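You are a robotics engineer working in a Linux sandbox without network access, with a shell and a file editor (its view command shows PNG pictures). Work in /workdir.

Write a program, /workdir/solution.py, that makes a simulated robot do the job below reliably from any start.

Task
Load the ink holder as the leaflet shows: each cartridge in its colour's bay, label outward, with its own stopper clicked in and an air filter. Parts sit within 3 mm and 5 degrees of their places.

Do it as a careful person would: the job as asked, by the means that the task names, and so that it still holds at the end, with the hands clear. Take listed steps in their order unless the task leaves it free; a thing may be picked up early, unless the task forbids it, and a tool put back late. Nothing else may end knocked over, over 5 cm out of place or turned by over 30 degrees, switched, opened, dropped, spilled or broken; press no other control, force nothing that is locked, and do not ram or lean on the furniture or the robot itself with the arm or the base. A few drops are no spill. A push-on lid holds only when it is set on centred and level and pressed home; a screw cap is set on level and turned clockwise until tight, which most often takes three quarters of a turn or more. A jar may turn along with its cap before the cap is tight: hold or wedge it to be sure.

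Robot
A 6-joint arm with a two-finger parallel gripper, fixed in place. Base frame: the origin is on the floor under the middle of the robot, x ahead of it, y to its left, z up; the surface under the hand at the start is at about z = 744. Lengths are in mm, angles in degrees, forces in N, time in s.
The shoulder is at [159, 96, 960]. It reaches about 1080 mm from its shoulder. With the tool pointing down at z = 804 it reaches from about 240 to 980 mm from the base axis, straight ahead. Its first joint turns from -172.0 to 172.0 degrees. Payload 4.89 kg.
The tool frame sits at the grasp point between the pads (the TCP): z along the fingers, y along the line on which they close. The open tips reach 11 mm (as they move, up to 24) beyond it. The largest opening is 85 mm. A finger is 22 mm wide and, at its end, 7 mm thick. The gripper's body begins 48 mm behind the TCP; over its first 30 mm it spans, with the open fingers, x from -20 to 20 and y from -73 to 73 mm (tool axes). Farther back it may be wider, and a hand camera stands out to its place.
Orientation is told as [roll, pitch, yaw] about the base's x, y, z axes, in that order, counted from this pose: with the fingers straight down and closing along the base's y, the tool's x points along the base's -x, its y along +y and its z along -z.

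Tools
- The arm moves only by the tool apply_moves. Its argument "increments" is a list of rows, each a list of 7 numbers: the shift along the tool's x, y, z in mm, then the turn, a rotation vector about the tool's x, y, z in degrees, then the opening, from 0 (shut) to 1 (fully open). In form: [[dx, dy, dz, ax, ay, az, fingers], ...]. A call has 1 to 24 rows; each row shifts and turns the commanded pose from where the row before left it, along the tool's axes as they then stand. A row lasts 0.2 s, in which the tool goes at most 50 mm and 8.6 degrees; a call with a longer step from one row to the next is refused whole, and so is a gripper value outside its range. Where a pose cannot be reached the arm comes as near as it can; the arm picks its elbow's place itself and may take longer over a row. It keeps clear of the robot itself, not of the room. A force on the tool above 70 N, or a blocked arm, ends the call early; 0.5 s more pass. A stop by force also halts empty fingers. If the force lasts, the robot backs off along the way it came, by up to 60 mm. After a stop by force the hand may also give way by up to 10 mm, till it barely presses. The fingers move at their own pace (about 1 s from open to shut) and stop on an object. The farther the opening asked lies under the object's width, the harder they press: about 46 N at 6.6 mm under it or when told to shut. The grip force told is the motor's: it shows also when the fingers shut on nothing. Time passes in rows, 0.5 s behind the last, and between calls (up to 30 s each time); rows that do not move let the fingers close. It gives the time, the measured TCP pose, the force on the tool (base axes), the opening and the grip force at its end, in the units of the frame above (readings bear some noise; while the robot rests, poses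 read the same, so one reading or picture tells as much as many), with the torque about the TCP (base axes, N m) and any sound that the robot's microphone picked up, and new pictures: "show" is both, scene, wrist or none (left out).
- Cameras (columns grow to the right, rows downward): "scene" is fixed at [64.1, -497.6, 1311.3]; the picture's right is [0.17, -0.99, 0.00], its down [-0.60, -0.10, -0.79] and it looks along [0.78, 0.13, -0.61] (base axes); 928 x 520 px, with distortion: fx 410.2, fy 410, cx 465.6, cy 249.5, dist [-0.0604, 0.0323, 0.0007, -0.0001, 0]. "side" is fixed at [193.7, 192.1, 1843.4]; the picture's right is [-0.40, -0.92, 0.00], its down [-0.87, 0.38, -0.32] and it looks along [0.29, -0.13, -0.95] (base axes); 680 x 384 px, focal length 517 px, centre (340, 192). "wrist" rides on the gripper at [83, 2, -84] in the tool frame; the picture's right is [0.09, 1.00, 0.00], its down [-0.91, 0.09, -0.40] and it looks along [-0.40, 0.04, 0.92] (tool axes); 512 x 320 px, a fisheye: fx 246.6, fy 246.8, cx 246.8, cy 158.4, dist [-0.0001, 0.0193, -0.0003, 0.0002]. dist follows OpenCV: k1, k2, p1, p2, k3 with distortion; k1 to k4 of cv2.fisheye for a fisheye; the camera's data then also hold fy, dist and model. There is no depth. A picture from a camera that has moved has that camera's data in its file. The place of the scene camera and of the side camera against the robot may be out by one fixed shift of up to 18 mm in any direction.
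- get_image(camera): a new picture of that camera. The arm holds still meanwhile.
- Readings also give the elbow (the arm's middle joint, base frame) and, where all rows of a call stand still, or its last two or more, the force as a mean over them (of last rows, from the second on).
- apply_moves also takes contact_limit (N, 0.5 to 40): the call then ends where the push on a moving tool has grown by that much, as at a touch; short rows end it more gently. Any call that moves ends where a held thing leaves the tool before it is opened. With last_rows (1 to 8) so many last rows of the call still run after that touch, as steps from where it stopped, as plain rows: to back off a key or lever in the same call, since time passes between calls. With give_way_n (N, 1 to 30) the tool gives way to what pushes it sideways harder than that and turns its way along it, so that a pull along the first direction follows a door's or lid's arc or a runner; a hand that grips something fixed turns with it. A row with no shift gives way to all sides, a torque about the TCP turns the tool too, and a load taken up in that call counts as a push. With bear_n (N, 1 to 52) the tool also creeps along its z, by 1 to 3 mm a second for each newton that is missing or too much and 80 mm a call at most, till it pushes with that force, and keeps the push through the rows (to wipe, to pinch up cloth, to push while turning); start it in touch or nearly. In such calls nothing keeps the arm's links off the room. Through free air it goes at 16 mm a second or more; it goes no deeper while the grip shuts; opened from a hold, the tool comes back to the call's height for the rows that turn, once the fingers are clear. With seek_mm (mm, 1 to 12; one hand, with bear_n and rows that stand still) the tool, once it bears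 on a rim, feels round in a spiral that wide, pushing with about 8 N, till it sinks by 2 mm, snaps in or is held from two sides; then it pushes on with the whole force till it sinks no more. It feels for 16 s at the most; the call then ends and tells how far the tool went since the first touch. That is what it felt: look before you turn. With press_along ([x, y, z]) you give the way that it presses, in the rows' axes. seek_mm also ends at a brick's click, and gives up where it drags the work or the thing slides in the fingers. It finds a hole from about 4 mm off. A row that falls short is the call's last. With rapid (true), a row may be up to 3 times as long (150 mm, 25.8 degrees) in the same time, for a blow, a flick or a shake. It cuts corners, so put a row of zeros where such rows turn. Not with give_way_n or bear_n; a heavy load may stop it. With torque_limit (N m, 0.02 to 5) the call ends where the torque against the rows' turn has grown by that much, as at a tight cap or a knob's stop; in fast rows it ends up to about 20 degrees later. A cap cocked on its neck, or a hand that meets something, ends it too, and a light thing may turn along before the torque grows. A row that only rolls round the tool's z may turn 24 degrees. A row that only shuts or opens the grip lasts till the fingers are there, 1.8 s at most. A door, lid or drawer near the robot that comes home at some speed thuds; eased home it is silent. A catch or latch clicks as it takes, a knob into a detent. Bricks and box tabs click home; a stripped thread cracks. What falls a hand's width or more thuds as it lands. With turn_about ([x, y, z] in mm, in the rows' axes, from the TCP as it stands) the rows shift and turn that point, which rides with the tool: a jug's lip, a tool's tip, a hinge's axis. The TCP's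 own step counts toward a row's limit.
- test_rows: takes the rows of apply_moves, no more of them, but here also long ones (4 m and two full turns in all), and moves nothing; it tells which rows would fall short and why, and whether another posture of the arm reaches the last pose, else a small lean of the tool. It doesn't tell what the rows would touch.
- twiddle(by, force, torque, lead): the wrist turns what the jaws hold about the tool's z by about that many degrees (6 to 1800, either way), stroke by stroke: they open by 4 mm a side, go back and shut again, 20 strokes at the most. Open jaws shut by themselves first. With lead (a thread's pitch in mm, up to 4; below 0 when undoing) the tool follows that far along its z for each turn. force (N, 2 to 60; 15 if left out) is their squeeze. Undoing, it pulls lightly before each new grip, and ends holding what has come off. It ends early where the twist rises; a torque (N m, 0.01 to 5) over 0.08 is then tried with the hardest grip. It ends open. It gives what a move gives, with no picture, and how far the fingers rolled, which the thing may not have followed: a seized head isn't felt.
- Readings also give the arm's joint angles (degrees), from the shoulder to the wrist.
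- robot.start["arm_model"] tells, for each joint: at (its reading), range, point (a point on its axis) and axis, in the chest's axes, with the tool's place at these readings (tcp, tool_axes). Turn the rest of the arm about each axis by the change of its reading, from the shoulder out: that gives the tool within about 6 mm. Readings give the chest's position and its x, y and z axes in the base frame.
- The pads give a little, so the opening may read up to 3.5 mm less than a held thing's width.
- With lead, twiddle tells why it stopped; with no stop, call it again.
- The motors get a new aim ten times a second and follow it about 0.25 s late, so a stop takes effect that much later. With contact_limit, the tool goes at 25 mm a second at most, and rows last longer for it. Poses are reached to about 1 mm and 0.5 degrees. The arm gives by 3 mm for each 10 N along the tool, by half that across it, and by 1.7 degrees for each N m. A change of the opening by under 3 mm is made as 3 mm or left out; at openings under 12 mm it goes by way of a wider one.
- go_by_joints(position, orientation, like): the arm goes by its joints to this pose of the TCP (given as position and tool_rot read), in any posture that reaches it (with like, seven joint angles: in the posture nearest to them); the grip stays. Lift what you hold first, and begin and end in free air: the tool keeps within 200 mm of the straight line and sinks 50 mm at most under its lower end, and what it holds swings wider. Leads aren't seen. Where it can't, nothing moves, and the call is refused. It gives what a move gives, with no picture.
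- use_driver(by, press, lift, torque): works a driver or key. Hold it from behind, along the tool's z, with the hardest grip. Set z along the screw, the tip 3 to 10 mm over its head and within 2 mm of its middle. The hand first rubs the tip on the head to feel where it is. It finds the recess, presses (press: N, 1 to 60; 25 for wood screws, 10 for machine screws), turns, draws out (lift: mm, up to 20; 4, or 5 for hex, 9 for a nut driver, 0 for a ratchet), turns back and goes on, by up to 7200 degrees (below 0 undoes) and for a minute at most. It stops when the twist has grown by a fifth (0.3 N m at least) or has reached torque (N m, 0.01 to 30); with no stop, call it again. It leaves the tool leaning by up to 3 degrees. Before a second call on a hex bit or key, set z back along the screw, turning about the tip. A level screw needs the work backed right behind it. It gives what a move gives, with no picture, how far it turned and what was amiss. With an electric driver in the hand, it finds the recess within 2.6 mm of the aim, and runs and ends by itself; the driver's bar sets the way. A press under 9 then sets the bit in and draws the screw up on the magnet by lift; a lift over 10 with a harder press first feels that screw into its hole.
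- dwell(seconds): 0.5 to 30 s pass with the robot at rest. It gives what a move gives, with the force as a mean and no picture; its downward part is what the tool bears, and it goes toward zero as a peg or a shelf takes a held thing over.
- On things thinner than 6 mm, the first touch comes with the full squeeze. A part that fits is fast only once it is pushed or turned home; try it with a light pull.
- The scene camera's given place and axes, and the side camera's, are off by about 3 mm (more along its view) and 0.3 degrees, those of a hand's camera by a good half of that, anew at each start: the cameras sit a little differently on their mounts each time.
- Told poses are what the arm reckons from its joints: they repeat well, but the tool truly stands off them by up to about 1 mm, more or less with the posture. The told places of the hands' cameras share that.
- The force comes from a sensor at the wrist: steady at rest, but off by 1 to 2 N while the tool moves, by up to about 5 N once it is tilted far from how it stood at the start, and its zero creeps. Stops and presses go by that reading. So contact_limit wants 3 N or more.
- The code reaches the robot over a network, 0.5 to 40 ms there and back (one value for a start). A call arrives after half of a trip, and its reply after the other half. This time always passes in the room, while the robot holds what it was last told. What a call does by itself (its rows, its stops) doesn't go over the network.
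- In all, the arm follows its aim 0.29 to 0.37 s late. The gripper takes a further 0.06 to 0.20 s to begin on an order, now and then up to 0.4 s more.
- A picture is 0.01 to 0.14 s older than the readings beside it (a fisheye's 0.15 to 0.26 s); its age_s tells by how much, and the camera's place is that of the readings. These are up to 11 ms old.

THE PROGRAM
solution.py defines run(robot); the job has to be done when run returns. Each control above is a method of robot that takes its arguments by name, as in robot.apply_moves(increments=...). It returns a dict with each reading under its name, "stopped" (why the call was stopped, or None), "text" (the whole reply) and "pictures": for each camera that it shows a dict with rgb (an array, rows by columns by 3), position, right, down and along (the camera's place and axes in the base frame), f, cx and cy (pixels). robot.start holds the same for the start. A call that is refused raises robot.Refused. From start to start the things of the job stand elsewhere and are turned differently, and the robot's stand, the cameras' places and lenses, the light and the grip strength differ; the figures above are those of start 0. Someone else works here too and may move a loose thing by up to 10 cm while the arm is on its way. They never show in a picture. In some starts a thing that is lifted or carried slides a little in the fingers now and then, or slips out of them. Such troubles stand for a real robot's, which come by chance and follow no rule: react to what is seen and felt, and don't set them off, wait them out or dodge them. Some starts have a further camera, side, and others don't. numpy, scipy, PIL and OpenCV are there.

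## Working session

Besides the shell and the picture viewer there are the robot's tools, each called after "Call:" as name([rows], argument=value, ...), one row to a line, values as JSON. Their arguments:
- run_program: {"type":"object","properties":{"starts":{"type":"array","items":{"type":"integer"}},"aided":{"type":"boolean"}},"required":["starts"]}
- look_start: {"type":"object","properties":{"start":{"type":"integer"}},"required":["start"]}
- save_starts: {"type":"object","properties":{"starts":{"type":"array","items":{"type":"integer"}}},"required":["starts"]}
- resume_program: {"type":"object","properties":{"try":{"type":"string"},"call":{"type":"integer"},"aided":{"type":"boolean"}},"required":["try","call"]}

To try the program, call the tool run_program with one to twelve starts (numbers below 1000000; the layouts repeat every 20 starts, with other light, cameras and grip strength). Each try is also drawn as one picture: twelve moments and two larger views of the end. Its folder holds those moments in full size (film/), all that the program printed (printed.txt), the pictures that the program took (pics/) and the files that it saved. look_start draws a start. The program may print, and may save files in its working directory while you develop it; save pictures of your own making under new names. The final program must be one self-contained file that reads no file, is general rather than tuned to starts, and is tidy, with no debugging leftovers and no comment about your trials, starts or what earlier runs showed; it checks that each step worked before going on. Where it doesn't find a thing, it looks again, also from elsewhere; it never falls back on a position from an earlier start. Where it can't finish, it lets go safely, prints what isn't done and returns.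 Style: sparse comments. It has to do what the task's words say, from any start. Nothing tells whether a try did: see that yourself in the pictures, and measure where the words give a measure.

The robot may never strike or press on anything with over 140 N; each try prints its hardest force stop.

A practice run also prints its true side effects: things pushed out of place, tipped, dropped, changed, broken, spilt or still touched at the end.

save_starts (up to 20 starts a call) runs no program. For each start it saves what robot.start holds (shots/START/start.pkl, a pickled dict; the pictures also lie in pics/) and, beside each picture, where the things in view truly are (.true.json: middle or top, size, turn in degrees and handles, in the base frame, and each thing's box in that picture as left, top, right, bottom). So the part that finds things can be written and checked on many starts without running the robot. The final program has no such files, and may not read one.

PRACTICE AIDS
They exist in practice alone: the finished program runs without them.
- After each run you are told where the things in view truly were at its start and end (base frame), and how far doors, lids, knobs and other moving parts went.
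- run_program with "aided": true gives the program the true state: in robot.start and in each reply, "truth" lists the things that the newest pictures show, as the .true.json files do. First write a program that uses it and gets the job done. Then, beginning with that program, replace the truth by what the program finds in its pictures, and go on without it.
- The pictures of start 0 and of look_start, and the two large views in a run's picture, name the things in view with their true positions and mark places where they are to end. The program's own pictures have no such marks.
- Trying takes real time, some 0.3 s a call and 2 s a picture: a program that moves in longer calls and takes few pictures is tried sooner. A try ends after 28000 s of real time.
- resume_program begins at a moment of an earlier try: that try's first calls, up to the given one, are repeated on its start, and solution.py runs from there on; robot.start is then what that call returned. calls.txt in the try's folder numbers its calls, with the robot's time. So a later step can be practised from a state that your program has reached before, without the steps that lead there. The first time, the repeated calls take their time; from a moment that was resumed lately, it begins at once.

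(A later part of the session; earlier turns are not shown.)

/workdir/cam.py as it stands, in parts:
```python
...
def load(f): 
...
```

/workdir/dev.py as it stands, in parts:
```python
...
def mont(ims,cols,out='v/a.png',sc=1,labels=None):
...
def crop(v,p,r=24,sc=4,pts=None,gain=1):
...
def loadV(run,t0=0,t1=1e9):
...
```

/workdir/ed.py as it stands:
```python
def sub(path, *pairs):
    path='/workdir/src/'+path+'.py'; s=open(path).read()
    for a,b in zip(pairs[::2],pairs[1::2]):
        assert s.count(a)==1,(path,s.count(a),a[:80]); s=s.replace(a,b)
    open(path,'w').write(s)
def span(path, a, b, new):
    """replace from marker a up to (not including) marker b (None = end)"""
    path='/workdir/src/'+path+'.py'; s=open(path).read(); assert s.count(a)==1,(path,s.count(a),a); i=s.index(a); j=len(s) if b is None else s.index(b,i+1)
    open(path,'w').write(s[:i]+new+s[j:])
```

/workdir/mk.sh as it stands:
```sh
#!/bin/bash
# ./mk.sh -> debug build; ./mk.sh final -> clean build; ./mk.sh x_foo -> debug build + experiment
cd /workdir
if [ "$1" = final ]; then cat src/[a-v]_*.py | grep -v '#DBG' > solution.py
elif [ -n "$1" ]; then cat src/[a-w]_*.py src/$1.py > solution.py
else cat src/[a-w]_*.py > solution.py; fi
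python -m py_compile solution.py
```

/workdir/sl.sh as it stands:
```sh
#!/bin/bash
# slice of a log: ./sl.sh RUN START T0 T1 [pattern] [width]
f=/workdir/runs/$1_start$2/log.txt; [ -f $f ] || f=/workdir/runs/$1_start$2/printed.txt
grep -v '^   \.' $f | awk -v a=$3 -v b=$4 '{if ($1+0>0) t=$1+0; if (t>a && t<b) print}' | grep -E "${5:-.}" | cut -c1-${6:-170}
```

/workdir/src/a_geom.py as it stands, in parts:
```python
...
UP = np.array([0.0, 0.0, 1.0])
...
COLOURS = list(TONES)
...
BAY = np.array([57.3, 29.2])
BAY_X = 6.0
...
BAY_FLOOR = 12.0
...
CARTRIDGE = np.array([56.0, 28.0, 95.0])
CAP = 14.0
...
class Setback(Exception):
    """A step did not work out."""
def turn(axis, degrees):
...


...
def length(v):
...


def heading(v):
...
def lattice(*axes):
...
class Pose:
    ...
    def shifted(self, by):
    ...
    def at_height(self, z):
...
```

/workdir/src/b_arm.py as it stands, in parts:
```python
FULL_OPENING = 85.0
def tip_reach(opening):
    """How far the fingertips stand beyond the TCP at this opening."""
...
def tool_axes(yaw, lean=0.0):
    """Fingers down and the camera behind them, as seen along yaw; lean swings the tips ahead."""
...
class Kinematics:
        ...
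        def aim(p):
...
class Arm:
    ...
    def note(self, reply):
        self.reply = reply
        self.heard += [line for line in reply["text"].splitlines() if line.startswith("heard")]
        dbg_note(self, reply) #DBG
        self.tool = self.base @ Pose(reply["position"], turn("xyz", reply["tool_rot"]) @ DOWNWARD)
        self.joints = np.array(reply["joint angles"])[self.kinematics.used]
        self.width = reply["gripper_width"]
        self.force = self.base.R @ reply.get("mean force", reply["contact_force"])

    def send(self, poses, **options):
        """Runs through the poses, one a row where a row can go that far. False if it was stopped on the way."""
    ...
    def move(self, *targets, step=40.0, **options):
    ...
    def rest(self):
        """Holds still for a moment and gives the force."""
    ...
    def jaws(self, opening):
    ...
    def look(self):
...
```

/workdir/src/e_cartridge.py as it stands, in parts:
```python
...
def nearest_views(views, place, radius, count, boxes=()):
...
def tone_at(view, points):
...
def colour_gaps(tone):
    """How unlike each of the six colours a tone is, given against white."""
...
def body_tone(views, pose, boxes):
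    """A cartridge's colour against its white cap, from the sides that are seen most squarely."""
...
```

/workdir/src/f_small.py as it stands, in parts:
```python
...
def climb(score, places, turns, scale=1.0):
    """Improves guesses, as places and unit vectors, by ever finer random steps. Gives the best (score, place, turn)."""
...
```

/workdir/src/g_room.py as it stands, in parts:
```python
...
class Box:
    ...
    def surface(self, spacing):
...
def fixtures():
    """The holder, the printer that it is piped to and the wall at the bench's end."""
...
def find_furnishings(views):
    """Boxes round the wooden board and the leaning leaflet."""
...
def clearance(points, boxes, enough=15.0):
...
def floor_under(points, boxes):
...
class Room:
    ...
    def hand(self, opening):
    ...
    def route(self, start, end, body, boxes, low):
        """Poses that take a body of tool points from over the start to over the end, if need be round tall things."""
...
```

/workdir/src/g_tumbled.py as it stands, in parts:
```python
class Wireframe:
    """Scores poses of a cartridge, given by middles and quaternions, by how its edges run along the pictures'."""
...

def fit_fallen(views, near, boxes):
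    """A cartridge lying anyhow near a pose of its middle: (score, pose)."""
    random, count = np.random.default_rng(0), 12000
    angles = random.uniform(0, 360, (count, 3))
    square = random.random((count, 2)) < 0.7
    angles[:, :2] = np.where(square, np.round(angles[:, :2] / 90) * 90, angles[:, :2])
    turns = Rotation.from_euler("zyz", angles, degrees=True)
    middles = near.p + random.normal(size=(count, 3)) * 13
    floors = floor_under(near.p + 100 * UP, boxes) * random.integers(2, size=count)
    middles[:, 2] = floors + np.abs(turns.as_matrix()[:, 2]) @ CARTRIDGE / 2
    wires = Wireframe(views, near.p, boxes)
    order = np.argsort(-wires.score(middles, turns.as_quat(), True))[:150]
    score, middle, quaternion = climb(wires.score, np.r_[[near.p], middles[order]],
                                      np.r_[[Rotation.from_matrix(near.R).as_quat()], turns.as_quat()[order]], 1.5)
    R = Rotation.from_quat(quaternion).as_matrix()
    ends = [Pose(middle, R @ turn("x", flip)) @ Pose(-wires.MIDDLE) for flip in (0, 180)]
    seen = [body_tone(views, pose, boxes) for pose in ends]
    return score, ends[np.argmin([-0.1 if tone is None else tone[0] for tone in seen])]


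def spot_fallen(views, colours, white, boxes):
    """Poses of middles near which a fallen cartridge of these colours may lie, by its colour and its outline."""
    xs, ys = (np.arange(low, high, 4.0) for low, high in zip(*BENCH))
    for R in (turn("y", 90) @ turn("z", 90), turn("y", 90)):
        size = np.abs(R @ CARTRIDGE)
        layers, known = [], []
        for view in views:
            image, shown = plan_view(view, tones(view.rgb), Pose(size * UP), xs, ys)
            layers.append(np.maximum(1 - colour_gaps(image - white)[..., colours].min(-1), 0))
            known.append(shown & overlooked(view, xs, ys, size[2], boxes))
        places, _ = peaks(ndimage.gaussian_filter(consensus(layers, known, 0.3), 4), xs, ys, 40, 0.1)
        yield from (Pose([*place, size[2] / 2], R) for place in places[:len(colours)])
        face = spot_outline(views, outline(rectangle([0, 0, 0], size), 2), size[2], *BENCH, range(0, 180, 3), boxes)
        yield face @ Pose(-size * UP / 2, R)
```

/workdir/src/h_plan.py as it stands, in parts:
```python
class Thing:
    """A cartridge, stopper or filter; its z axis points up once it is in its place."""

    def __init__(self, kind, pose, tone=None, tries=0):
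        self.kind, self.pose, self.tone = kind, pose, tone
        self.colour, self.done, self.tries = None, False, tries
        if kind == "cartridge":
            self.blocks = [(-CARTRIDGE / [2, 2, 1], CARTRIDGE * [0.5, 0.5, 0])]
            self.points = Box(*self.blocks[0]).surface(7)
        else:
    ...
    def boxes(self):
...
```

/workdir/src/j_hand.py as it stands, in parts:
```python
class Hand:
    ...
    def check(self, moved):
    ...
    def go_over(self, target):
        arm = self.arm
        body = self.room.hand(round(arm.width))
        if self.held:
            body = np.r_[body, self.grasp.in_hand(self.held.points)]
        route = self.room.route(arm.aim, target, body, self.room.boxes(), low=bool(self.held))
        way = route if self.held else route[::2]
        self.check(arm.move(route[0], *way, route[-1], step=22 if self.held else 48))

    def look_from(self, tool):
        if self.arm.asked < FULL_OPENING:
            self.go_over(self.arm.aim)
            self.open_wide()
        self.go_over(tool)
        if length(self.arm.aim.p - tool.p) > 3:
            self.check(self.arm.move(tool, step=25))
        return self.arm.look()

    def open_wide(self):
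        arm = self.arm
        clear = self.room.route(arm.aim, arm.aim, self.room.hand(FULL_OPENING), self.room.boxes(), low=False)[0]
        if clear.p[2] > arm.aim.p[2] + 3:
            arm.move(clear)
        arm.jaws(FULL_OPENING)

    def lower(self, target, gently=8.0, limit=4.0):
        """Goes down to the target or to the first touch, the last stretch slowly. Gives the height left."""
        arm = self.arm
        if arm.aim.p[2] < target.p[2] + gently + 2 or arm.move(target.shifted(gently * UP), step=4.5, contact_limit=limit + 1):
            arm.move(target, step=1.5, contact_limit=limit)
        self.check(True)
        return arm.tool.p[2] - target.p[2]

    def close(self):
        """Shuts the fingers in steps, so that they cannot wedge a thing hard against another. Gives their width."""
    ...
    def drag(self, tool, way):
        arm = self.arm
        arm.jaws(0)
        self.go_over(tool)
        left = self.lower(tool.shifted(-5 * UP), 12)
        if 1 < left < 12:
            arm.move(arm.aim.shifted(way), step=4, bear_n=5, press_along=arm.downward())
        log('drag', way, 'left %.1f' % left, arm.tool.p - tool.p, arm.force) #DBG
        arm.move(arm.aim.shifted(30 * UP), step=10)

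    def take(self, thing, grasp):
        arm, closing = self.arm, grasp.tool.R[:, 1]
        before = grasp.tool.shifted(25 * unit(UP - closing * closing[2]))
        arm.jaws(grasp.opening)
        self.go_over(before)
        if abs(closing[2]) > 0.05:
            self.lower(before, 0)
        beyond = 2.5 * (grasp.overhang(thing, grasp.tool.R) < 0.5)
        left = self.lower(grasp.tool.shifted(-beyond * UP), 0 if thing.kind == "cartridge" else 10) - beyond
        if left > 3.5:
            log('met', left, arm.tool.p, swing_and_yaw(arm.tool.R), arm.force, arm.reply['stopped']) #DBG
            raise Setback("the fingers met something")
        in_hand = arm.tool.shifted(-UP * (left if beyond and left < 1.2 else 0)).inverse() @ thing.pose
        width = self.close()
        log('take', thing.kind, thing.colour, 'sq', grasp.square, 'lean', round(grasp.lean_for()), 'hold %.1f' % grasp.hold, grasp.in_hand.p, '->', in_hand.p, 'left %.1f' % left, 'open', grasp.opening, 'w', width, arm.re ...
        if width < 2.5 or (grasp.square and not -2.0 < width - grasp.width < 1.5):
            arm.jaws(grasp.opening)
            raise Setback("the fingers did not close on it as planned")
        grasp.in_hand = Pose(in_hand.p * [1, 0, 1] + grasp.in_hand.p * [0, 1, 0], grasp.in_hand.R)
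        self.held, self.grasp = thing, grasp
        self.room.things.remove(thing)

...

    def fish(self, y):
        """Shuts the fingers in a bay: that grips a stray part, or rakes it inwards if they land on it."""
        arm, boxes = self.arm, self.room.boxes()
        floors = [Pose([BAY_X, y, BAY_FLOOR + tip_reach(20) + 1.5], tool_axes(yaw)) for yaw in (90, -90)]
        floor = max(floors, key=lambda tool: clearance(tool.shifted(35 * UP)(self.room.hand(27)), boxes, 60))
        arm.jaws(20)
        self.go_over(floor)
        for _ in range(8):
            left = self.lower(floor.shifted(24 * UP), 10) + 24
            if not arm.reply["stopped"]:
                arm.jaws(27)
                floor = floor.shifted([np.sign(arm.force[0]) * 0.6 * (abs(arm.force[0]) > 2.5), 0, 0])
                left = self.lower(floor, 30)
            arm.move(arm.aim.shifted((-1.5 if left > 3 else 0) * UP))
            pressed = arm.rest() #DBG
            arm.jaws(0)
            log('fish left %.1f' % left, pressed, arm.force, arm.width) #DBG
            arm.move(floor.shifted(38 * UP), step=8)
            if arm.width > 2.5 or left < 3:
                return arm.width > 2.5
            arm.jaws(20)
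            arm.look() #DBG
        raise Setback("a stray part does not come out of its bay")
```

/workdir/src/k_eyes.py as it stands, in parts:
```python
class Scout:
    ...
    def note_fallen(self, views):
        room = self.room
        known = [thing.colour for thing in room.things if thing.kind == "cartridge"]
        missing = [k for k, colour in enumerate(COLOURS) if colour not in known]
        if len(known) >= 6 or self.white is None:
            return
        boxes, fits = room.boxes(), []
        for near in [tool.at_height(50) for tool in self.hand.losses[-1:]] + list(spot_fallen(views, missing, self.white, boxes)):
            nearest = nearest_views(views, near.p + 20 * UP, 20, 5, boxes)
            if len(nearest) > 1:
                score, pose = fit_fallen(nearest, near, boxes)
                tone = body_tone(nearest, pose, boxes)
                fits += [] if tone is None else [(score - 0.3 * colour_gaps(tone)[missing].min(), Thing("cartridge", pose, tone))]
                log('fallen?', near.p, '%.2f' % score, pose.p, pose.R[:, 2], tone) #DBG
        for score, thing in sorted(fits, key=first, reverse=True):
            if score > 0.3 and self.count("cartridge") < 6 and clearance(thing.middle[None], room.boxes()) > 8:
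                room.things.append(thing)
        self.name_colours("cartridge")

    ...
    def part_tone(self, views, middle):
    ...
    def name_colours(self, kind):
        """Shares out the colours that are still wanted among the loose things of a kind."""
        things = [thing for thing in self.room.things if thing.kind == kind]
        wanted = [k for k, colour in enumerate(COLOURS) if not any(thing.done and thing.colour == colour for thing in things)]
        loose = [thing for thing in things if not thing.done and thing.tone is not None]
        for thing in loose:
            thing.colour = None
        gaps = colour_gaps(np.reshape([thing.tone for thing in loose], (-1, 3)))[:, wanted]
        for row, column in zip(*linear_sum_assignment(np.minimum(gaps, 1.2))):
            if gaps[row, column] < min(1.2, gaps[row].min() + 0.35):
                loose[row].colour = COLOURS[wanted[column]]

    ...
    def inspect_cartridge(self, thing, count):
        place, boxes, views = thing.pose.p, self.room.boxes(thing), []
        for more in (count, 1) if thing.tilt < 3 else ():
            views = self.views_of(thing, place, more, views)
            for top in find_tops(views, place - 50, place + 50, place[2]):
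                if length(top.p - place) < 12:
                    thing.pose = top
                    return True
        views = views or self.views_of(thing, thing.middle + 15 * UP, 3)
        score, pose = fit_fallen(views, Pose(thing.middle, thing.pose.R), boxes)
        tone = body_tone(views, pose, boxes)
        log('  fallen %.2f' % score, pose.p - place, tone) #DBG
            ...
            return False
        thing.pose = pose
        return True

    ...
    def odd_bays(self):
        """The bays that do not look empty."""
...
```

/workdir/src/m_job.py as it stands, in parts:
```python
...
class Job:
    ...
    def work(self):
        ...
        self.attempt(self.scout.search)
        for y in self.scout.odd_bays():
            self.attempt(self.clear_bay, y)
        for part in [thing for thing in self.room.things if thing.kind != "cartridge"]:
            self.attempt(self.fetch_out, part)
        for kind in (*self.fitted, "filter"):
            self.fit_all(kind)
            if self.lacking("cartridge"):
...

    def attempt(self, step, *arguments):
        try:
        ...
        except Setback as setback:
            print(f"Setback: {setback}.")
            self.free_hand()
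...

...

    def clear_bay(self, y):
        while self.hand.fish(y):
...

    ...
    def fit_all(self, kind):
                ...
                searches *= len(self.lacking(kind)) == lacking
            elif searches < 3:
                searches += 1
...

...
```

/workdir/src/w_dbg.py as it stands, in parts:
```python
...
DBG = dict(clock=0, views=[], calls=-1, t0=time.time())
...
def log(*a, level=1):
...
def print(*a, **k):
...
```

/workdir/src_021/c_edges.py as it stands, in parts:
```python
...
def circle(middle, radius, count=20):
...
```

```bash
cd /workdir && f(){ echo "== $1"; ./sl.sh 022 $1 $2 $3 "${5:-CHAOS|inspect.*cart|take cart|drag|Setb|DONE|met|Gave}" 150 | grep -v 'slipped out' | sed 's/cartridge //; s/inspect/i/; s/Setback: //' | tail -${4:-14}; }; f 237 720 915 6;  f 220 0 1000 5; f 223 0 1000 4; f 234 0 1000 4; f 238 0 1000 4; f 239 0 1000 3; f 229 282 330 5 '.'; ./sl.sh 022 234 300 700 'fallen\?' | head -8; grep -h 'fallen?' runs/022_*/log.txt | awk '{for(i=1;i<=NF;i++) if ($i ~ /^-?0\.[0-9][0-9]$/) {print substr($i,1,3); break}}' | sort | uniq -c | tr '\n' ' '
```

```text
== 237
 729 i True cyan [-151.5  208.7   14.2] tilt 89 head -136  cyan [ 0.1 -1.   1.6] 90
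 745 take cyan sq True lean -104 hold 2.8 [19.4  0.  14.6] -> [19.9  0.2 14.8] left 0.0 open 70.0 w 56.1 73.8
 884 i True cyan [-144.6  327.4   13.5] tilt 90 head -90  cyan [-0.6 -0.1  1.4] 90
 898 take cyan sq True lean 45 hold 2.8 [-14.   0.  -2.] -> [-14.1  -0.1  -1.9] left 0.0 open 70.0 w 56.1 74.1
 904 CHAOS drop cyan [-110.1  258.7  131. ]
== 220
 258 met 3.85 [ 135.1 -132.1   29.5] (array([ 1.4, -5.9,  0. ]), 14.225457481166044) [0.5 0.  0.8] stopped in row 6: the force on the tool changed by 
 258 the fingers met something.
 636 i True black [-165.7   26.7   95. ] tilt 0 head -86  black [0.1 0.  0.1] 0
 650 take black sq True lean 0 hold 3.7 [ 0.   0.  -6.1] -> [ 0.1  0.3 -5.7] left 0.5 open 42.0 w 28.1 19.4
 656 CHAOS drop black [  6.5 116.6 148. ]
== 223
 779 take black sq True lean 45 hold 2.8 [-14.1   0.   -1.3] -> [-14.3   0.2  -1.2] left 0.3 open 70.0 w 56.0 38.4
 804 i True black [-144.1  374.2   95.1] tilt 0 head 180  black [-0.8  0.4 -0. ] 0
 821 take black sq True lean 0 hold 3.7 [-0.   0.  -6.1] -> [-0.3 -0.3 -6.7] left -0.6 open 42.0 w 28.1 38.2
 828 CHAOS drop black [-15.  165.5 146.5]
== 234
 313 i True cyan [-30.7 414.2  95. ] tilt 0 head 46  cyan [-0.   0.4 -0.2] 0
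 325 take cyan sq True lean 0 hold 3.7 [-0.   0.  -6.1] -> [ 0.5 -0.1 -6.5] left -0.3 open 42.0 w 28.0 44.4
 337 CHAOS drop cyan [  6.   70.5 145.2]
 462 i False cyan [41.9 69.4 77.6] tilt 81 head -1  cyan [24.7 -0.2  0.2] 66
== 238
 877 take black sq True lean -88 hold 2.8 [20.   0.   9.3] -> [20.4 -0.1  8.6] left -0.8 open 70.0 w 56.2 45.9
 912 i True black [-143.4  277.7   13.4] tilt 90 head -91  black [-1.3 -0.   0.8] 90
 928 take black sq True lean 45 hold 2.8 [-35.1   0.  -22.7] -> [-35.2  -0.4 -23.6] left -0.7 open 70.0 w 55.9 44.5
 935 CHAOS drop black [-143.7  331.3  101.4]
== 239
 857 i True cyan [-109.8   76.3   95.1] tilt 0 head 0  cyan [ 0.5 -0.1  0.6] 0
 869 take cyan sq True lean 0 hold 3.7 [ 0.  -0.  -6.1] -> [-0.2 -0.1 -6.7] left -0.6 open 42.0 w 28.1 66.5
 873 CHAOS drop cyan [-32.5  68.4 145.5]
== 229
 298 STOP stopped in row 3: the held thing left the tool [  95.3 -189.9   24.2] [0.0, -0.1, -58.6]
 299 take stopper cyan sq True lean -90 hold 4.3 [-2.  -0.  17.2] -> [-2.5  0.  17.2] left -0.6 open 23.0 w 14.9 45.8
 309 put down [-156.  -250.    25.5] left -0.0 14.9
 327 i True filter None [ 74.7 -52.2   9.5] tilt 90 head -119  air [-0.5  1.1 -0.2] 91
 420 fallen? [ 6.1 70.4 50. ] 0.42 [-22.7  75.1  47.1] [-0.9  0.  -0.4] [0. 0. 0.]
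 420 fallen? [10. 72. 14.] 0.41 [47.3 71.  83.9] [ 0.9 -0.   0.4] [-0.3 -1.  -0.1]
 420 fallen? [78.  6. 14.] 0.28 [100.5  23.6  36.3] [ 0.2  0.6 -0.7] [ 0. -0.  0.]
 420 fallen? [-30.  72.  28.] 0.36 [41.9 69.4 77.6] [ 1.  -0.   0.2] [-0.3 -0.9 -0.3]
 420 fallen? [-40. 104.  28.] 0.33 [-22.3 137.2  72.4] [-0.   1.   0.1] [ 0.1 -0.1 -0.1]
 538 fallen? [ 6.1 70.4 50. ] 0.46 [-19.4  70.1  44. ] [-0.9  0.  -0.5] [0.  0.1 0. ]
 538 fallen? [ 2. 76. 14.] 0.34 [-32.2 143.3  28.7] [-0.  1.  0.] [-0.1  0.   0. ]
 538 fallen? [82.  8. 14.] 0.25 [132.5 -31.   24.2] [ 0.1 -0.8 -0.6] [0.  0.1 0.2]
     21 0.2      50 0.3      30 0.4      55 0.5      26 0.6 
```

```bash
cd /workdir && for s in 220 231 223; do grep ' take ' runs/022_start$s/log.txt | awk '{printf "%s:%s ", substr($3,1,1), $NF}'; echo; done; cat > t5.py <<'EOF'
from dev import *
def truthboxes(V,skip=''):
    T={t['name']:t for v in V for t in v.truth if 'cartridge' in t['name']}
    B=fixtures()+find_furnishings(V)
    for n,t in T.items():
        if t['tilt']<3: B+=Thing('cartridge',Pose(t['centre']+47.5*UP,turn('z',t['yaw']+90+heading(V[0].base.R[:,0])))).boxes()
    return T,B
if __name__=='__main__':
  ims=[]
  for s,t,col in ((234,343,1),(220,662,0)):
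    V=loadV(f'022_start{s}',t,1700)[:21]; T,B=truthboxes(V)
    t=T[COLOURS[col]+' ink cartridge']; c=t['centre']; print(c,t['tilt'])
    k=T['grey ink cartridge']['centre']+47.5*UP; white=tone_at(nearest_views(V,k,5,1)[0],k[None])
    ims+=[crop(v,c,60,2,gain=1.5) for v in nearest_views(V,c+30*UP,20,5)]
    for near in spot_fallen(V,[col],white,B):
        N=nearest_views(V,near.p+20*UP,20,5,B)
        if len(N)<2: continue
        sc,p=fit_fallen(N,near,B)
        print(s,len(N),near.p-c,'%.2f'%sc,p([0,0,-47.5])-c,p.R[:,2])
  mont(ims,5)
EOF
python - <<'EOF'
from ed import *
sub('g_tumbled','floors = floor_under(near.p + 100 * UP, boxes) * random.integers(2, size=count)','floors = floor_under(circle(near.p + 60 * UP, 30)[:, 0], boxes).max() * np.clip(random.uniform(-1, 1.5, count), 0, 1)')
EOF
OMP_NUM_THREADS=1 python t5.py
```

```text
f:19.2 s:20.2 s:17.1 s:19.1 c:19.4 
s:31.9 s:19.9 s:18.9 f:30.9 c:31.2 c:31.6 c:31.9 
s:38.7 s:38.0 f:39.4 c:38.3 c:39.1 c:38.6 c:38.4 c:38.2 
[19.65 70.23 70.33] 66
234 5 [ -9.65   1.77 -56.33] 0.40 [-15.19   1.53  -6.81] [ 0.9  -0.02  0.43]
234 5 [ 58.35 -64.23 -56.33] 0.28 [ 69.51 -76.98   0.74] [ 0.24  0.64 -0.73]
234 5 [-49.65   1.77 -42.33] 0.43 [-15.15   1.53  -7.07] [-0.92 -0.02 -0.39]
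234 5 [-59.65  33.77 -42.33] 0.33 [-37.77  25.06 -18.87] [-0.08 -0.93  0.35]
[ 17.51 172.66  42.63] 134
220 5 [  8.49  -8.66 -28.63] 0.41 [-0.16 -1.06 -0.4 ] [-0.06  0.71 -0.71]
220 5 [  4.49 -16.66 -28.63] 0.41 [-0.83 -2.32  2.53] [-0.07  0.71 -0.7 ]
220 5 [-11.51 -44.66 -14.63] 0.37 [-36.38 -55.04  10.78] [ 0.06  0.06 -1.  ]
220 5 [210.49 -74.66 -14.63] 0.36 [224.63 -73.55 -12.76] [-0.04  1.   -0.01]
```

View /workdir/v/a.png

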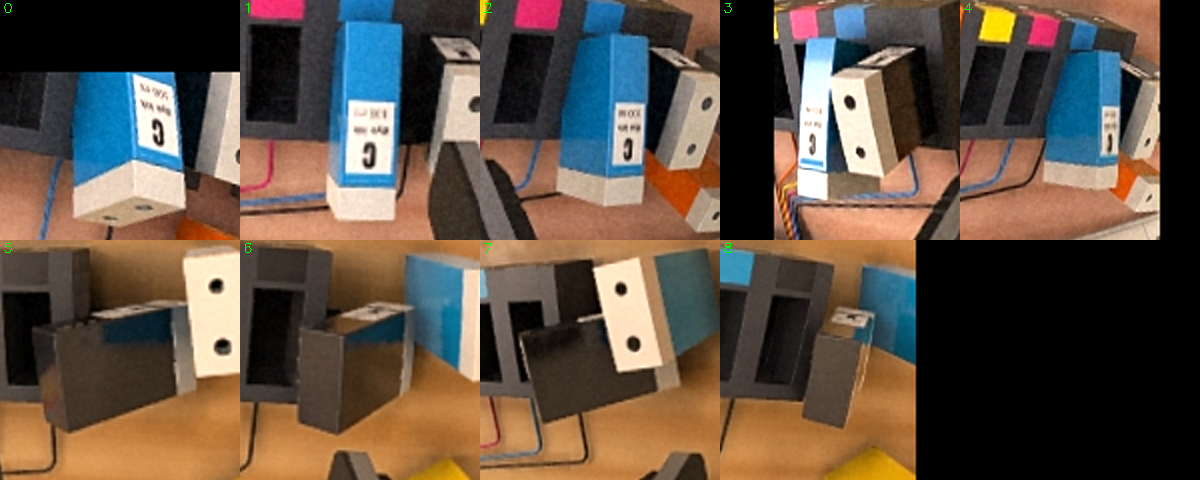

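```bash
cd /workdir && python - <<'EOF'
from ed import *
span('g_tumbled','def fit_fallen','def spot_fallen','''def fit_fallen(views, near, boxes):
    """A cartridge lying anyhow near a pose of its middle: (score, pose, tone or None)."""
    random, count = np.random.default_rng(0), 12000
    angles = random.uniform(0, 360, (count, 3))
    angles[:, :2] = np.where(random.random((count, 2)) < 0.7, np.round(angles[:, :2] / 90) * 90, angles[:, :2])
    turns = Rotation.from_euler("zyz", angles, degrees=True)
    middles = near.p + random.normal(size=(count, 3)) * 13
    support = floor_under(circle(near.p + 60 * UP, 30)[:, 0], boxes).max()
    middles[:, 2] = support * np.clip(random.uniform(-1, 1.5, count), 0, 1) + np.abs(turns.as_matrix()[:, 2]) @ CARTRIDGE / 2
    wires = Wireframe(views, near.p, boxes)
    order = np.argsort(-wires.score(middles, turns.as_quat(), True))[:150]
    _, rough = wires.fit([near] + [Pose(*guess) for guess in zip(middles[order], turns[order].as_matrix())])
    score, pose = wires.fit([rough @ Pose(z * UP, turn("x", flip)) for z, flip in lattice([-CAP, 0, CAP] * 3, [0, 180])])
    alike = [pose @ Pose(R=turn("xz", flips)) @ Pose(-wires.MIDDLE) for flips in lattice([0, 180], [0, 180])]
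    seen = [body_tone(views, pose, boxes) for pose in alike]
    darkest = np.argmin([-0.1 if tone is None else tone[0] for tone in seen])
    overlap = -clearance(pose(Box(-CARTRIDGE / 2, CARTRIDGE / 2).surface(10)), boxes)
    return score - 0.015 * max(overlap - 4, 0), alike[darkest], seen[darkest]


''')
sub('g_tumbled','''

def fit_fallen''','''
    def fit(self, guesses):
        quaternions = Rotation.from_matrix([guess.R for guess in guesses]).as_quat()
        score, middle, quaternion = climb(self.score, np.array([guess.p for guess in guesses]), quaternions, 1.5)
        return score, Pose(middle, Rotation.from_quat(quaternion).as_matrix())


def fit_fallen''')
span('k_eyes','                score, pose = fit_fallen(nearest','        for score, thing in sorted(fits','''                score, pose, tone = fit_fallen(nearest, near, boxes)
                log('fallen?', near.p, '%.2f' % score, pose.p, pose.R[:, 2], tone) #DBG
                if tone is None:
                    tone = self.part_tone(nearest, pose(-75 * UP))
                fits.append((score - 0.3 * colour_gaps(tone)[missing].min(), Thing("cartridge", pose, tone)))
''')
sub('k_eyes','if score > 0.3 and self.count','if score > 0.25 and self.count')
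span('k_eyes','        score, pose = fit_fallen(views','        thing.pose = pose\n        return True','''        score, pose, tone = fit_fallen(views, Pose(thing.middle, thing.pose.R), boxes)
        log('  fallen %.2f' % score, pose.p - place, tone) #DBG
        if score < 0.38 or (tone is not None and colour_gaps(tone)[COLOURS.index(thing.colour)] > 0.6):
            return False
''')
span('j_hand','    def look_from','    def lower(','''    def look_from(self, tool):
        self.set_jaws(FULL_OPENING)
        self.go_over(tool)
        if length(self.arm.aim.p - tool.p) > 3:
            self.check(self.arm.move(tool, step=25))
        return self.arm.look()

    def set_jaws(self, opening):
        """Rises till the empty fingers can move freely, and sets them."""
        arm = self.arm
        if opening != arm.asked:
            swept = np.concatenate([self.room.hand(round(width)) for width in np.linspace(arm.width, opening, 3)])
            clear = self.room.route(arm.aim, arm.aim, swept, self.room.boxes(), low=False)[0]
            if clear.p[2] > arm.aim.p[2] + 3:
                arm.move(clear)
            arm.jaws(opening)

''')
sub('j_hand','''        arm.jaws(0)
        self.go_over(tool)''','''        self.set_jaws(0)
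        self.go_over(tool)''','''        arm.jaws(grasp.opening)
        self.go_over(before)''','''        self.set_jaws(grasp.opening)
        self.go_over(before)''')
span('j_hand','    def fish(',None,'''    def roomiest(self, tools, opening):
        boxes = [box for box in self.room.boxes() if box.top > 60]
        return max(tools, key=lambda tool: clearance(tool(self.room.hand(opening)), boxes, 60))

    def fish(self, y):
        """Grips a stray part in a bay by feel. False if the bay is empty."""
        arm = self.arm
        floor = self.roomiest([Pose([BAY_X, y, BAY_FLOOR + tip_reach(20) + 1.5], tool_axes(yaw)) for yaw in (90, -90)], 27)
        for stroke in range(10):
            self.set_jaws(20)
            self.go_over(floor)
            left = self.lower(floor.shifted(24 * UP), 10) + 24
            if not arm.reply["stopped"]:
                arm.jaws(27)
                floor = floor.shifted([np.sign(arm.force[0]) * 0.6 * (abs(arm.force[0]) > 2.5), 0, 0])
                left = self.lower(floor, 30)
            if left > 3:
                arm.move(arm.aim.shifted(-2 * UP))
                arm.rest()
                pressed = arm.moment[1]
                arm.move(arm.aim.shifted(3.5 * UP))
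                arm.rest()
                end = 1 if pressed < arm.moment[1] else -1
                log('  fish moments', pressed * 1000, arm.moment[1] * 1000) #DBG
            self.close()
            log('fish left %.1f' % left, arm.force, arm.width) #DBG
            arm.move(floor.shifted(38 * UP), step=8)
            if arm.width > 2.5 or (left <= 3 and not arm.reply["stopped"]):
                return arm.width > 2.5
            if left > 3:
                self.rake(y, end, (0, 18)[stroke % 2])
        raise Setback("a stray part does not come out of its bay")

    def rake(self, y, end, slant):
        """Straddles the wall at one end of a bay and draws the inner finger towards the bay's middle."""
        arm, opening = self.arm, 50 - 8 * end
        corner = np.array([BAY_X + end * (BAY[0] / 2 - 0.7), y, BAY_FLOOR + 2 + 7 * np.sin(np.radians(slant))])
        turns = [turn("y", -end * slant) @ tool_axes(yaw) for yaw in (90, -90)]
        floor = self.roomiest([Pose(corner - R @ [0, -end * np.sign(R[0, 1]) * opening / 2, tip_reach(opening)], R) for R in turns], opening)
        self.set_jaws(opening)
        self.go_over(floor.shifted([-3 * end, 0, 0]))
        if self.lower(floor.shifted([-3 * end, 0, 26]), 0) < 2:
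            arm.move(floor.shifted(26 * UP))
            left = self.lower(floor, 30)
            arm.move(arm.aim.shifted(-1.5 * (left > 2) * UP))
            arm.move(arm.aim.shifted([-9 * end, 0, 0]), step=1.5, contact_limit=15)
            log('  rake', end, slant, 'left %.1f' % left, arm.tool.p - floor.p, arm.force) #DBG
        arm.move(arm.aim.at_height(floor.p[2] + 45), step=8)
        self.look_from(Pose([BAY_X, y, 170] - tool_axes(0, -10) @ arm.mount.p, tool_axes(0, -10))) if clearance(Pose([BAY_X, y, 170] - tool_axes(0, -10) @ arm.mount.p, tool_axes(0, -10))(self.room.hand(85)), self.room.boxes()) > 12 else None #DBG
''')
sub('b_arm','''reply["contact_force"])
''','''reply["contact_force"])
        self.moment = self.base.R @ reply["moment"]
''')
sub('j_hand','step=22 if self.held else 48','step=48 if not self.held else 22 if self.held.kind == "cartridge" else 12')
sub('m_job','elif searches < 3:','elif searches < 5:',
'''        for y in self.scout.odd_bays():
            self.attempt(self.clear_bay, y)
        for part in [thing for thing in self.room.things if thing.kind != "cartridge"]:
            self.attempt(self.fetch_out, part)
''','''        for part in [thing for thing in self.room.things if thing.kind != "cartridge"]:
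            self.attempt(self.fetch_out, part)
        self.attempt(self.clear_bays)
''','    def clear_bay(self','''    def clear_bays(self):
        for y in self.scout.odd_bays():
            self.attempt(self.clear_bay, y)

    def clear_bay(self''')
EOF
sed -i 's/sc,p=fit_fallen/sc,p,tone=fit_fallen/; s/,p.R\[:,2\])$/,p.R[:,2],tone)/' t5.py; OMP_NUM_THREADS=1 python t5.py; python - <<'EOF'
import pickle
s=pickle.load(open('/workdir/shots/0/start.pkl','rb')); print([k for k in s])
EOF
grep -h -o "mean force.*" -r runs/0{0,1}*/printed.txt | head -2
```

```text
[19.65 70.23 70.33] 66
234 5 [ -9.65   1.77 -56.33] 0.44 [-1.39  1.24 -0.72] [ 0.91 -0.01  0.42] [-0.37 -1.17 -0.46]
234 5 [ 58.35 -64.23 -56.33] 0.28 [ 76.53 -80.16 -13.42] [-0.34  0.75  0.56] [-0.02 -0.03 -0.06]
234 5 [-49.65   1.77 -42.33] 0.43 [-1.12  3.06 -2.11] [0.92 0.01 0.4 ] [-0.31 -0.59 -0.36]
234 5 [-59.65  33.77 -42.33] 0.21 [-55.41  42.48  -6.18] [ 0.18  0.01 -0.98] None
[ 17.51 172.66  42.63] 134
220 5 [  8.49  -8.66 -28.63] 0.43 [-1.04 -1.54  2.39] [-0.05  0.7  -0.71] [-0.29  0.16  0.24]
220 5 [  4.49 -16.66 -28.63] 0.42 [-1.19 -0.45  1.42] [-0.07  0.72 -0.69] [-0.29  0.18  0.24]
220 5 [-11.51 -44.66 -14.63] 0.28 [-50.14 -63.66   8.41] [ 0.05 -0.16 -0.99] None
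220 5 [210.49 -74.66 -14.63] 0.35 [224.49 -44.2  -15.98] [ 0.07 -1.   -0.03] None
['stopped', 'text', 'clock', 'position', 'tool_rot', 'contact_force', 'moment', 'gripper_width', 'grip_force', 'joint angles', 'elbow', 'chest position', 'chest axes', 'pictures', 'arm_model']
mean force: [-0.14, 0.02, 1.07]']
mean force: [-2.24, 2.92, 22.7]']
```

```bash
cd /workdir && python - <<'EOF'
from ed import *
sub('k_eyes','score - 0.3 * colour_gaps','score - 0.2 * colour_gaps','[COLOURS.index(thing.colour)] > 0.6)','[COLOURS.index(thing.colour)] > 0.9)',
'''            if gaps[row, column] < min(1.2, gaps[row].min() + 0.35):''','''            doubt = 0.6 if kind == "cartridge" and len(things) == 6 else 0.35
            if gaps[row, column] < min(1.2, gaps[row].min() + doubt):''')
EOF
grep -H ' bays ' runs/022_*/log.txt runs/021_*/printed.txt | sed 's/runs.0.._start//; s/\/.*bays//' | tr '\n' ';' | sed 's/0\.//g'; grep -c ' fish' runs/022_*/log.txt | sed 's/runs.0.._start//; s/.log.txt//' | tr '\n' ' '; ./mk.sh
```

```text
220 [1 7 1 1 1 1];223 [1 1   1 1 1];224 [2 1 1 1 1 1];225 [1 1 1 1 1 1];226 [1 1 1 1 1 2];229 [2 1 1 1 1 1];231 [1 1   1 1 7];234 [2 2 2 1 2 2];236 [1 1 1 1 1 8];237 [1 1 1 1 1 1];238 [1 1 1 1 1 1];239 [2 1 1 1 1 1];200 [2 6 1 1 1 1];201 [1 1 1 1 1 5];202 [2 1 1 1 1 1];203 [1 1 1 1 1 2];206 [1 1 1 1 1 1];207 [1 1 1 1 1 1];208 [1 1 1 1 2 1];210 [1 1 1 1 1 1];211 [2 1 1 1 1 6];212 [1 1 1 1 7 2];213 [1 1 1 1 9 1];215 [1 1 1 4 1 1];220:3 223:0 224:0 225:0 226:0 229:0 231:3 234:0 236:8 237:0 238:0 239:0 
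```

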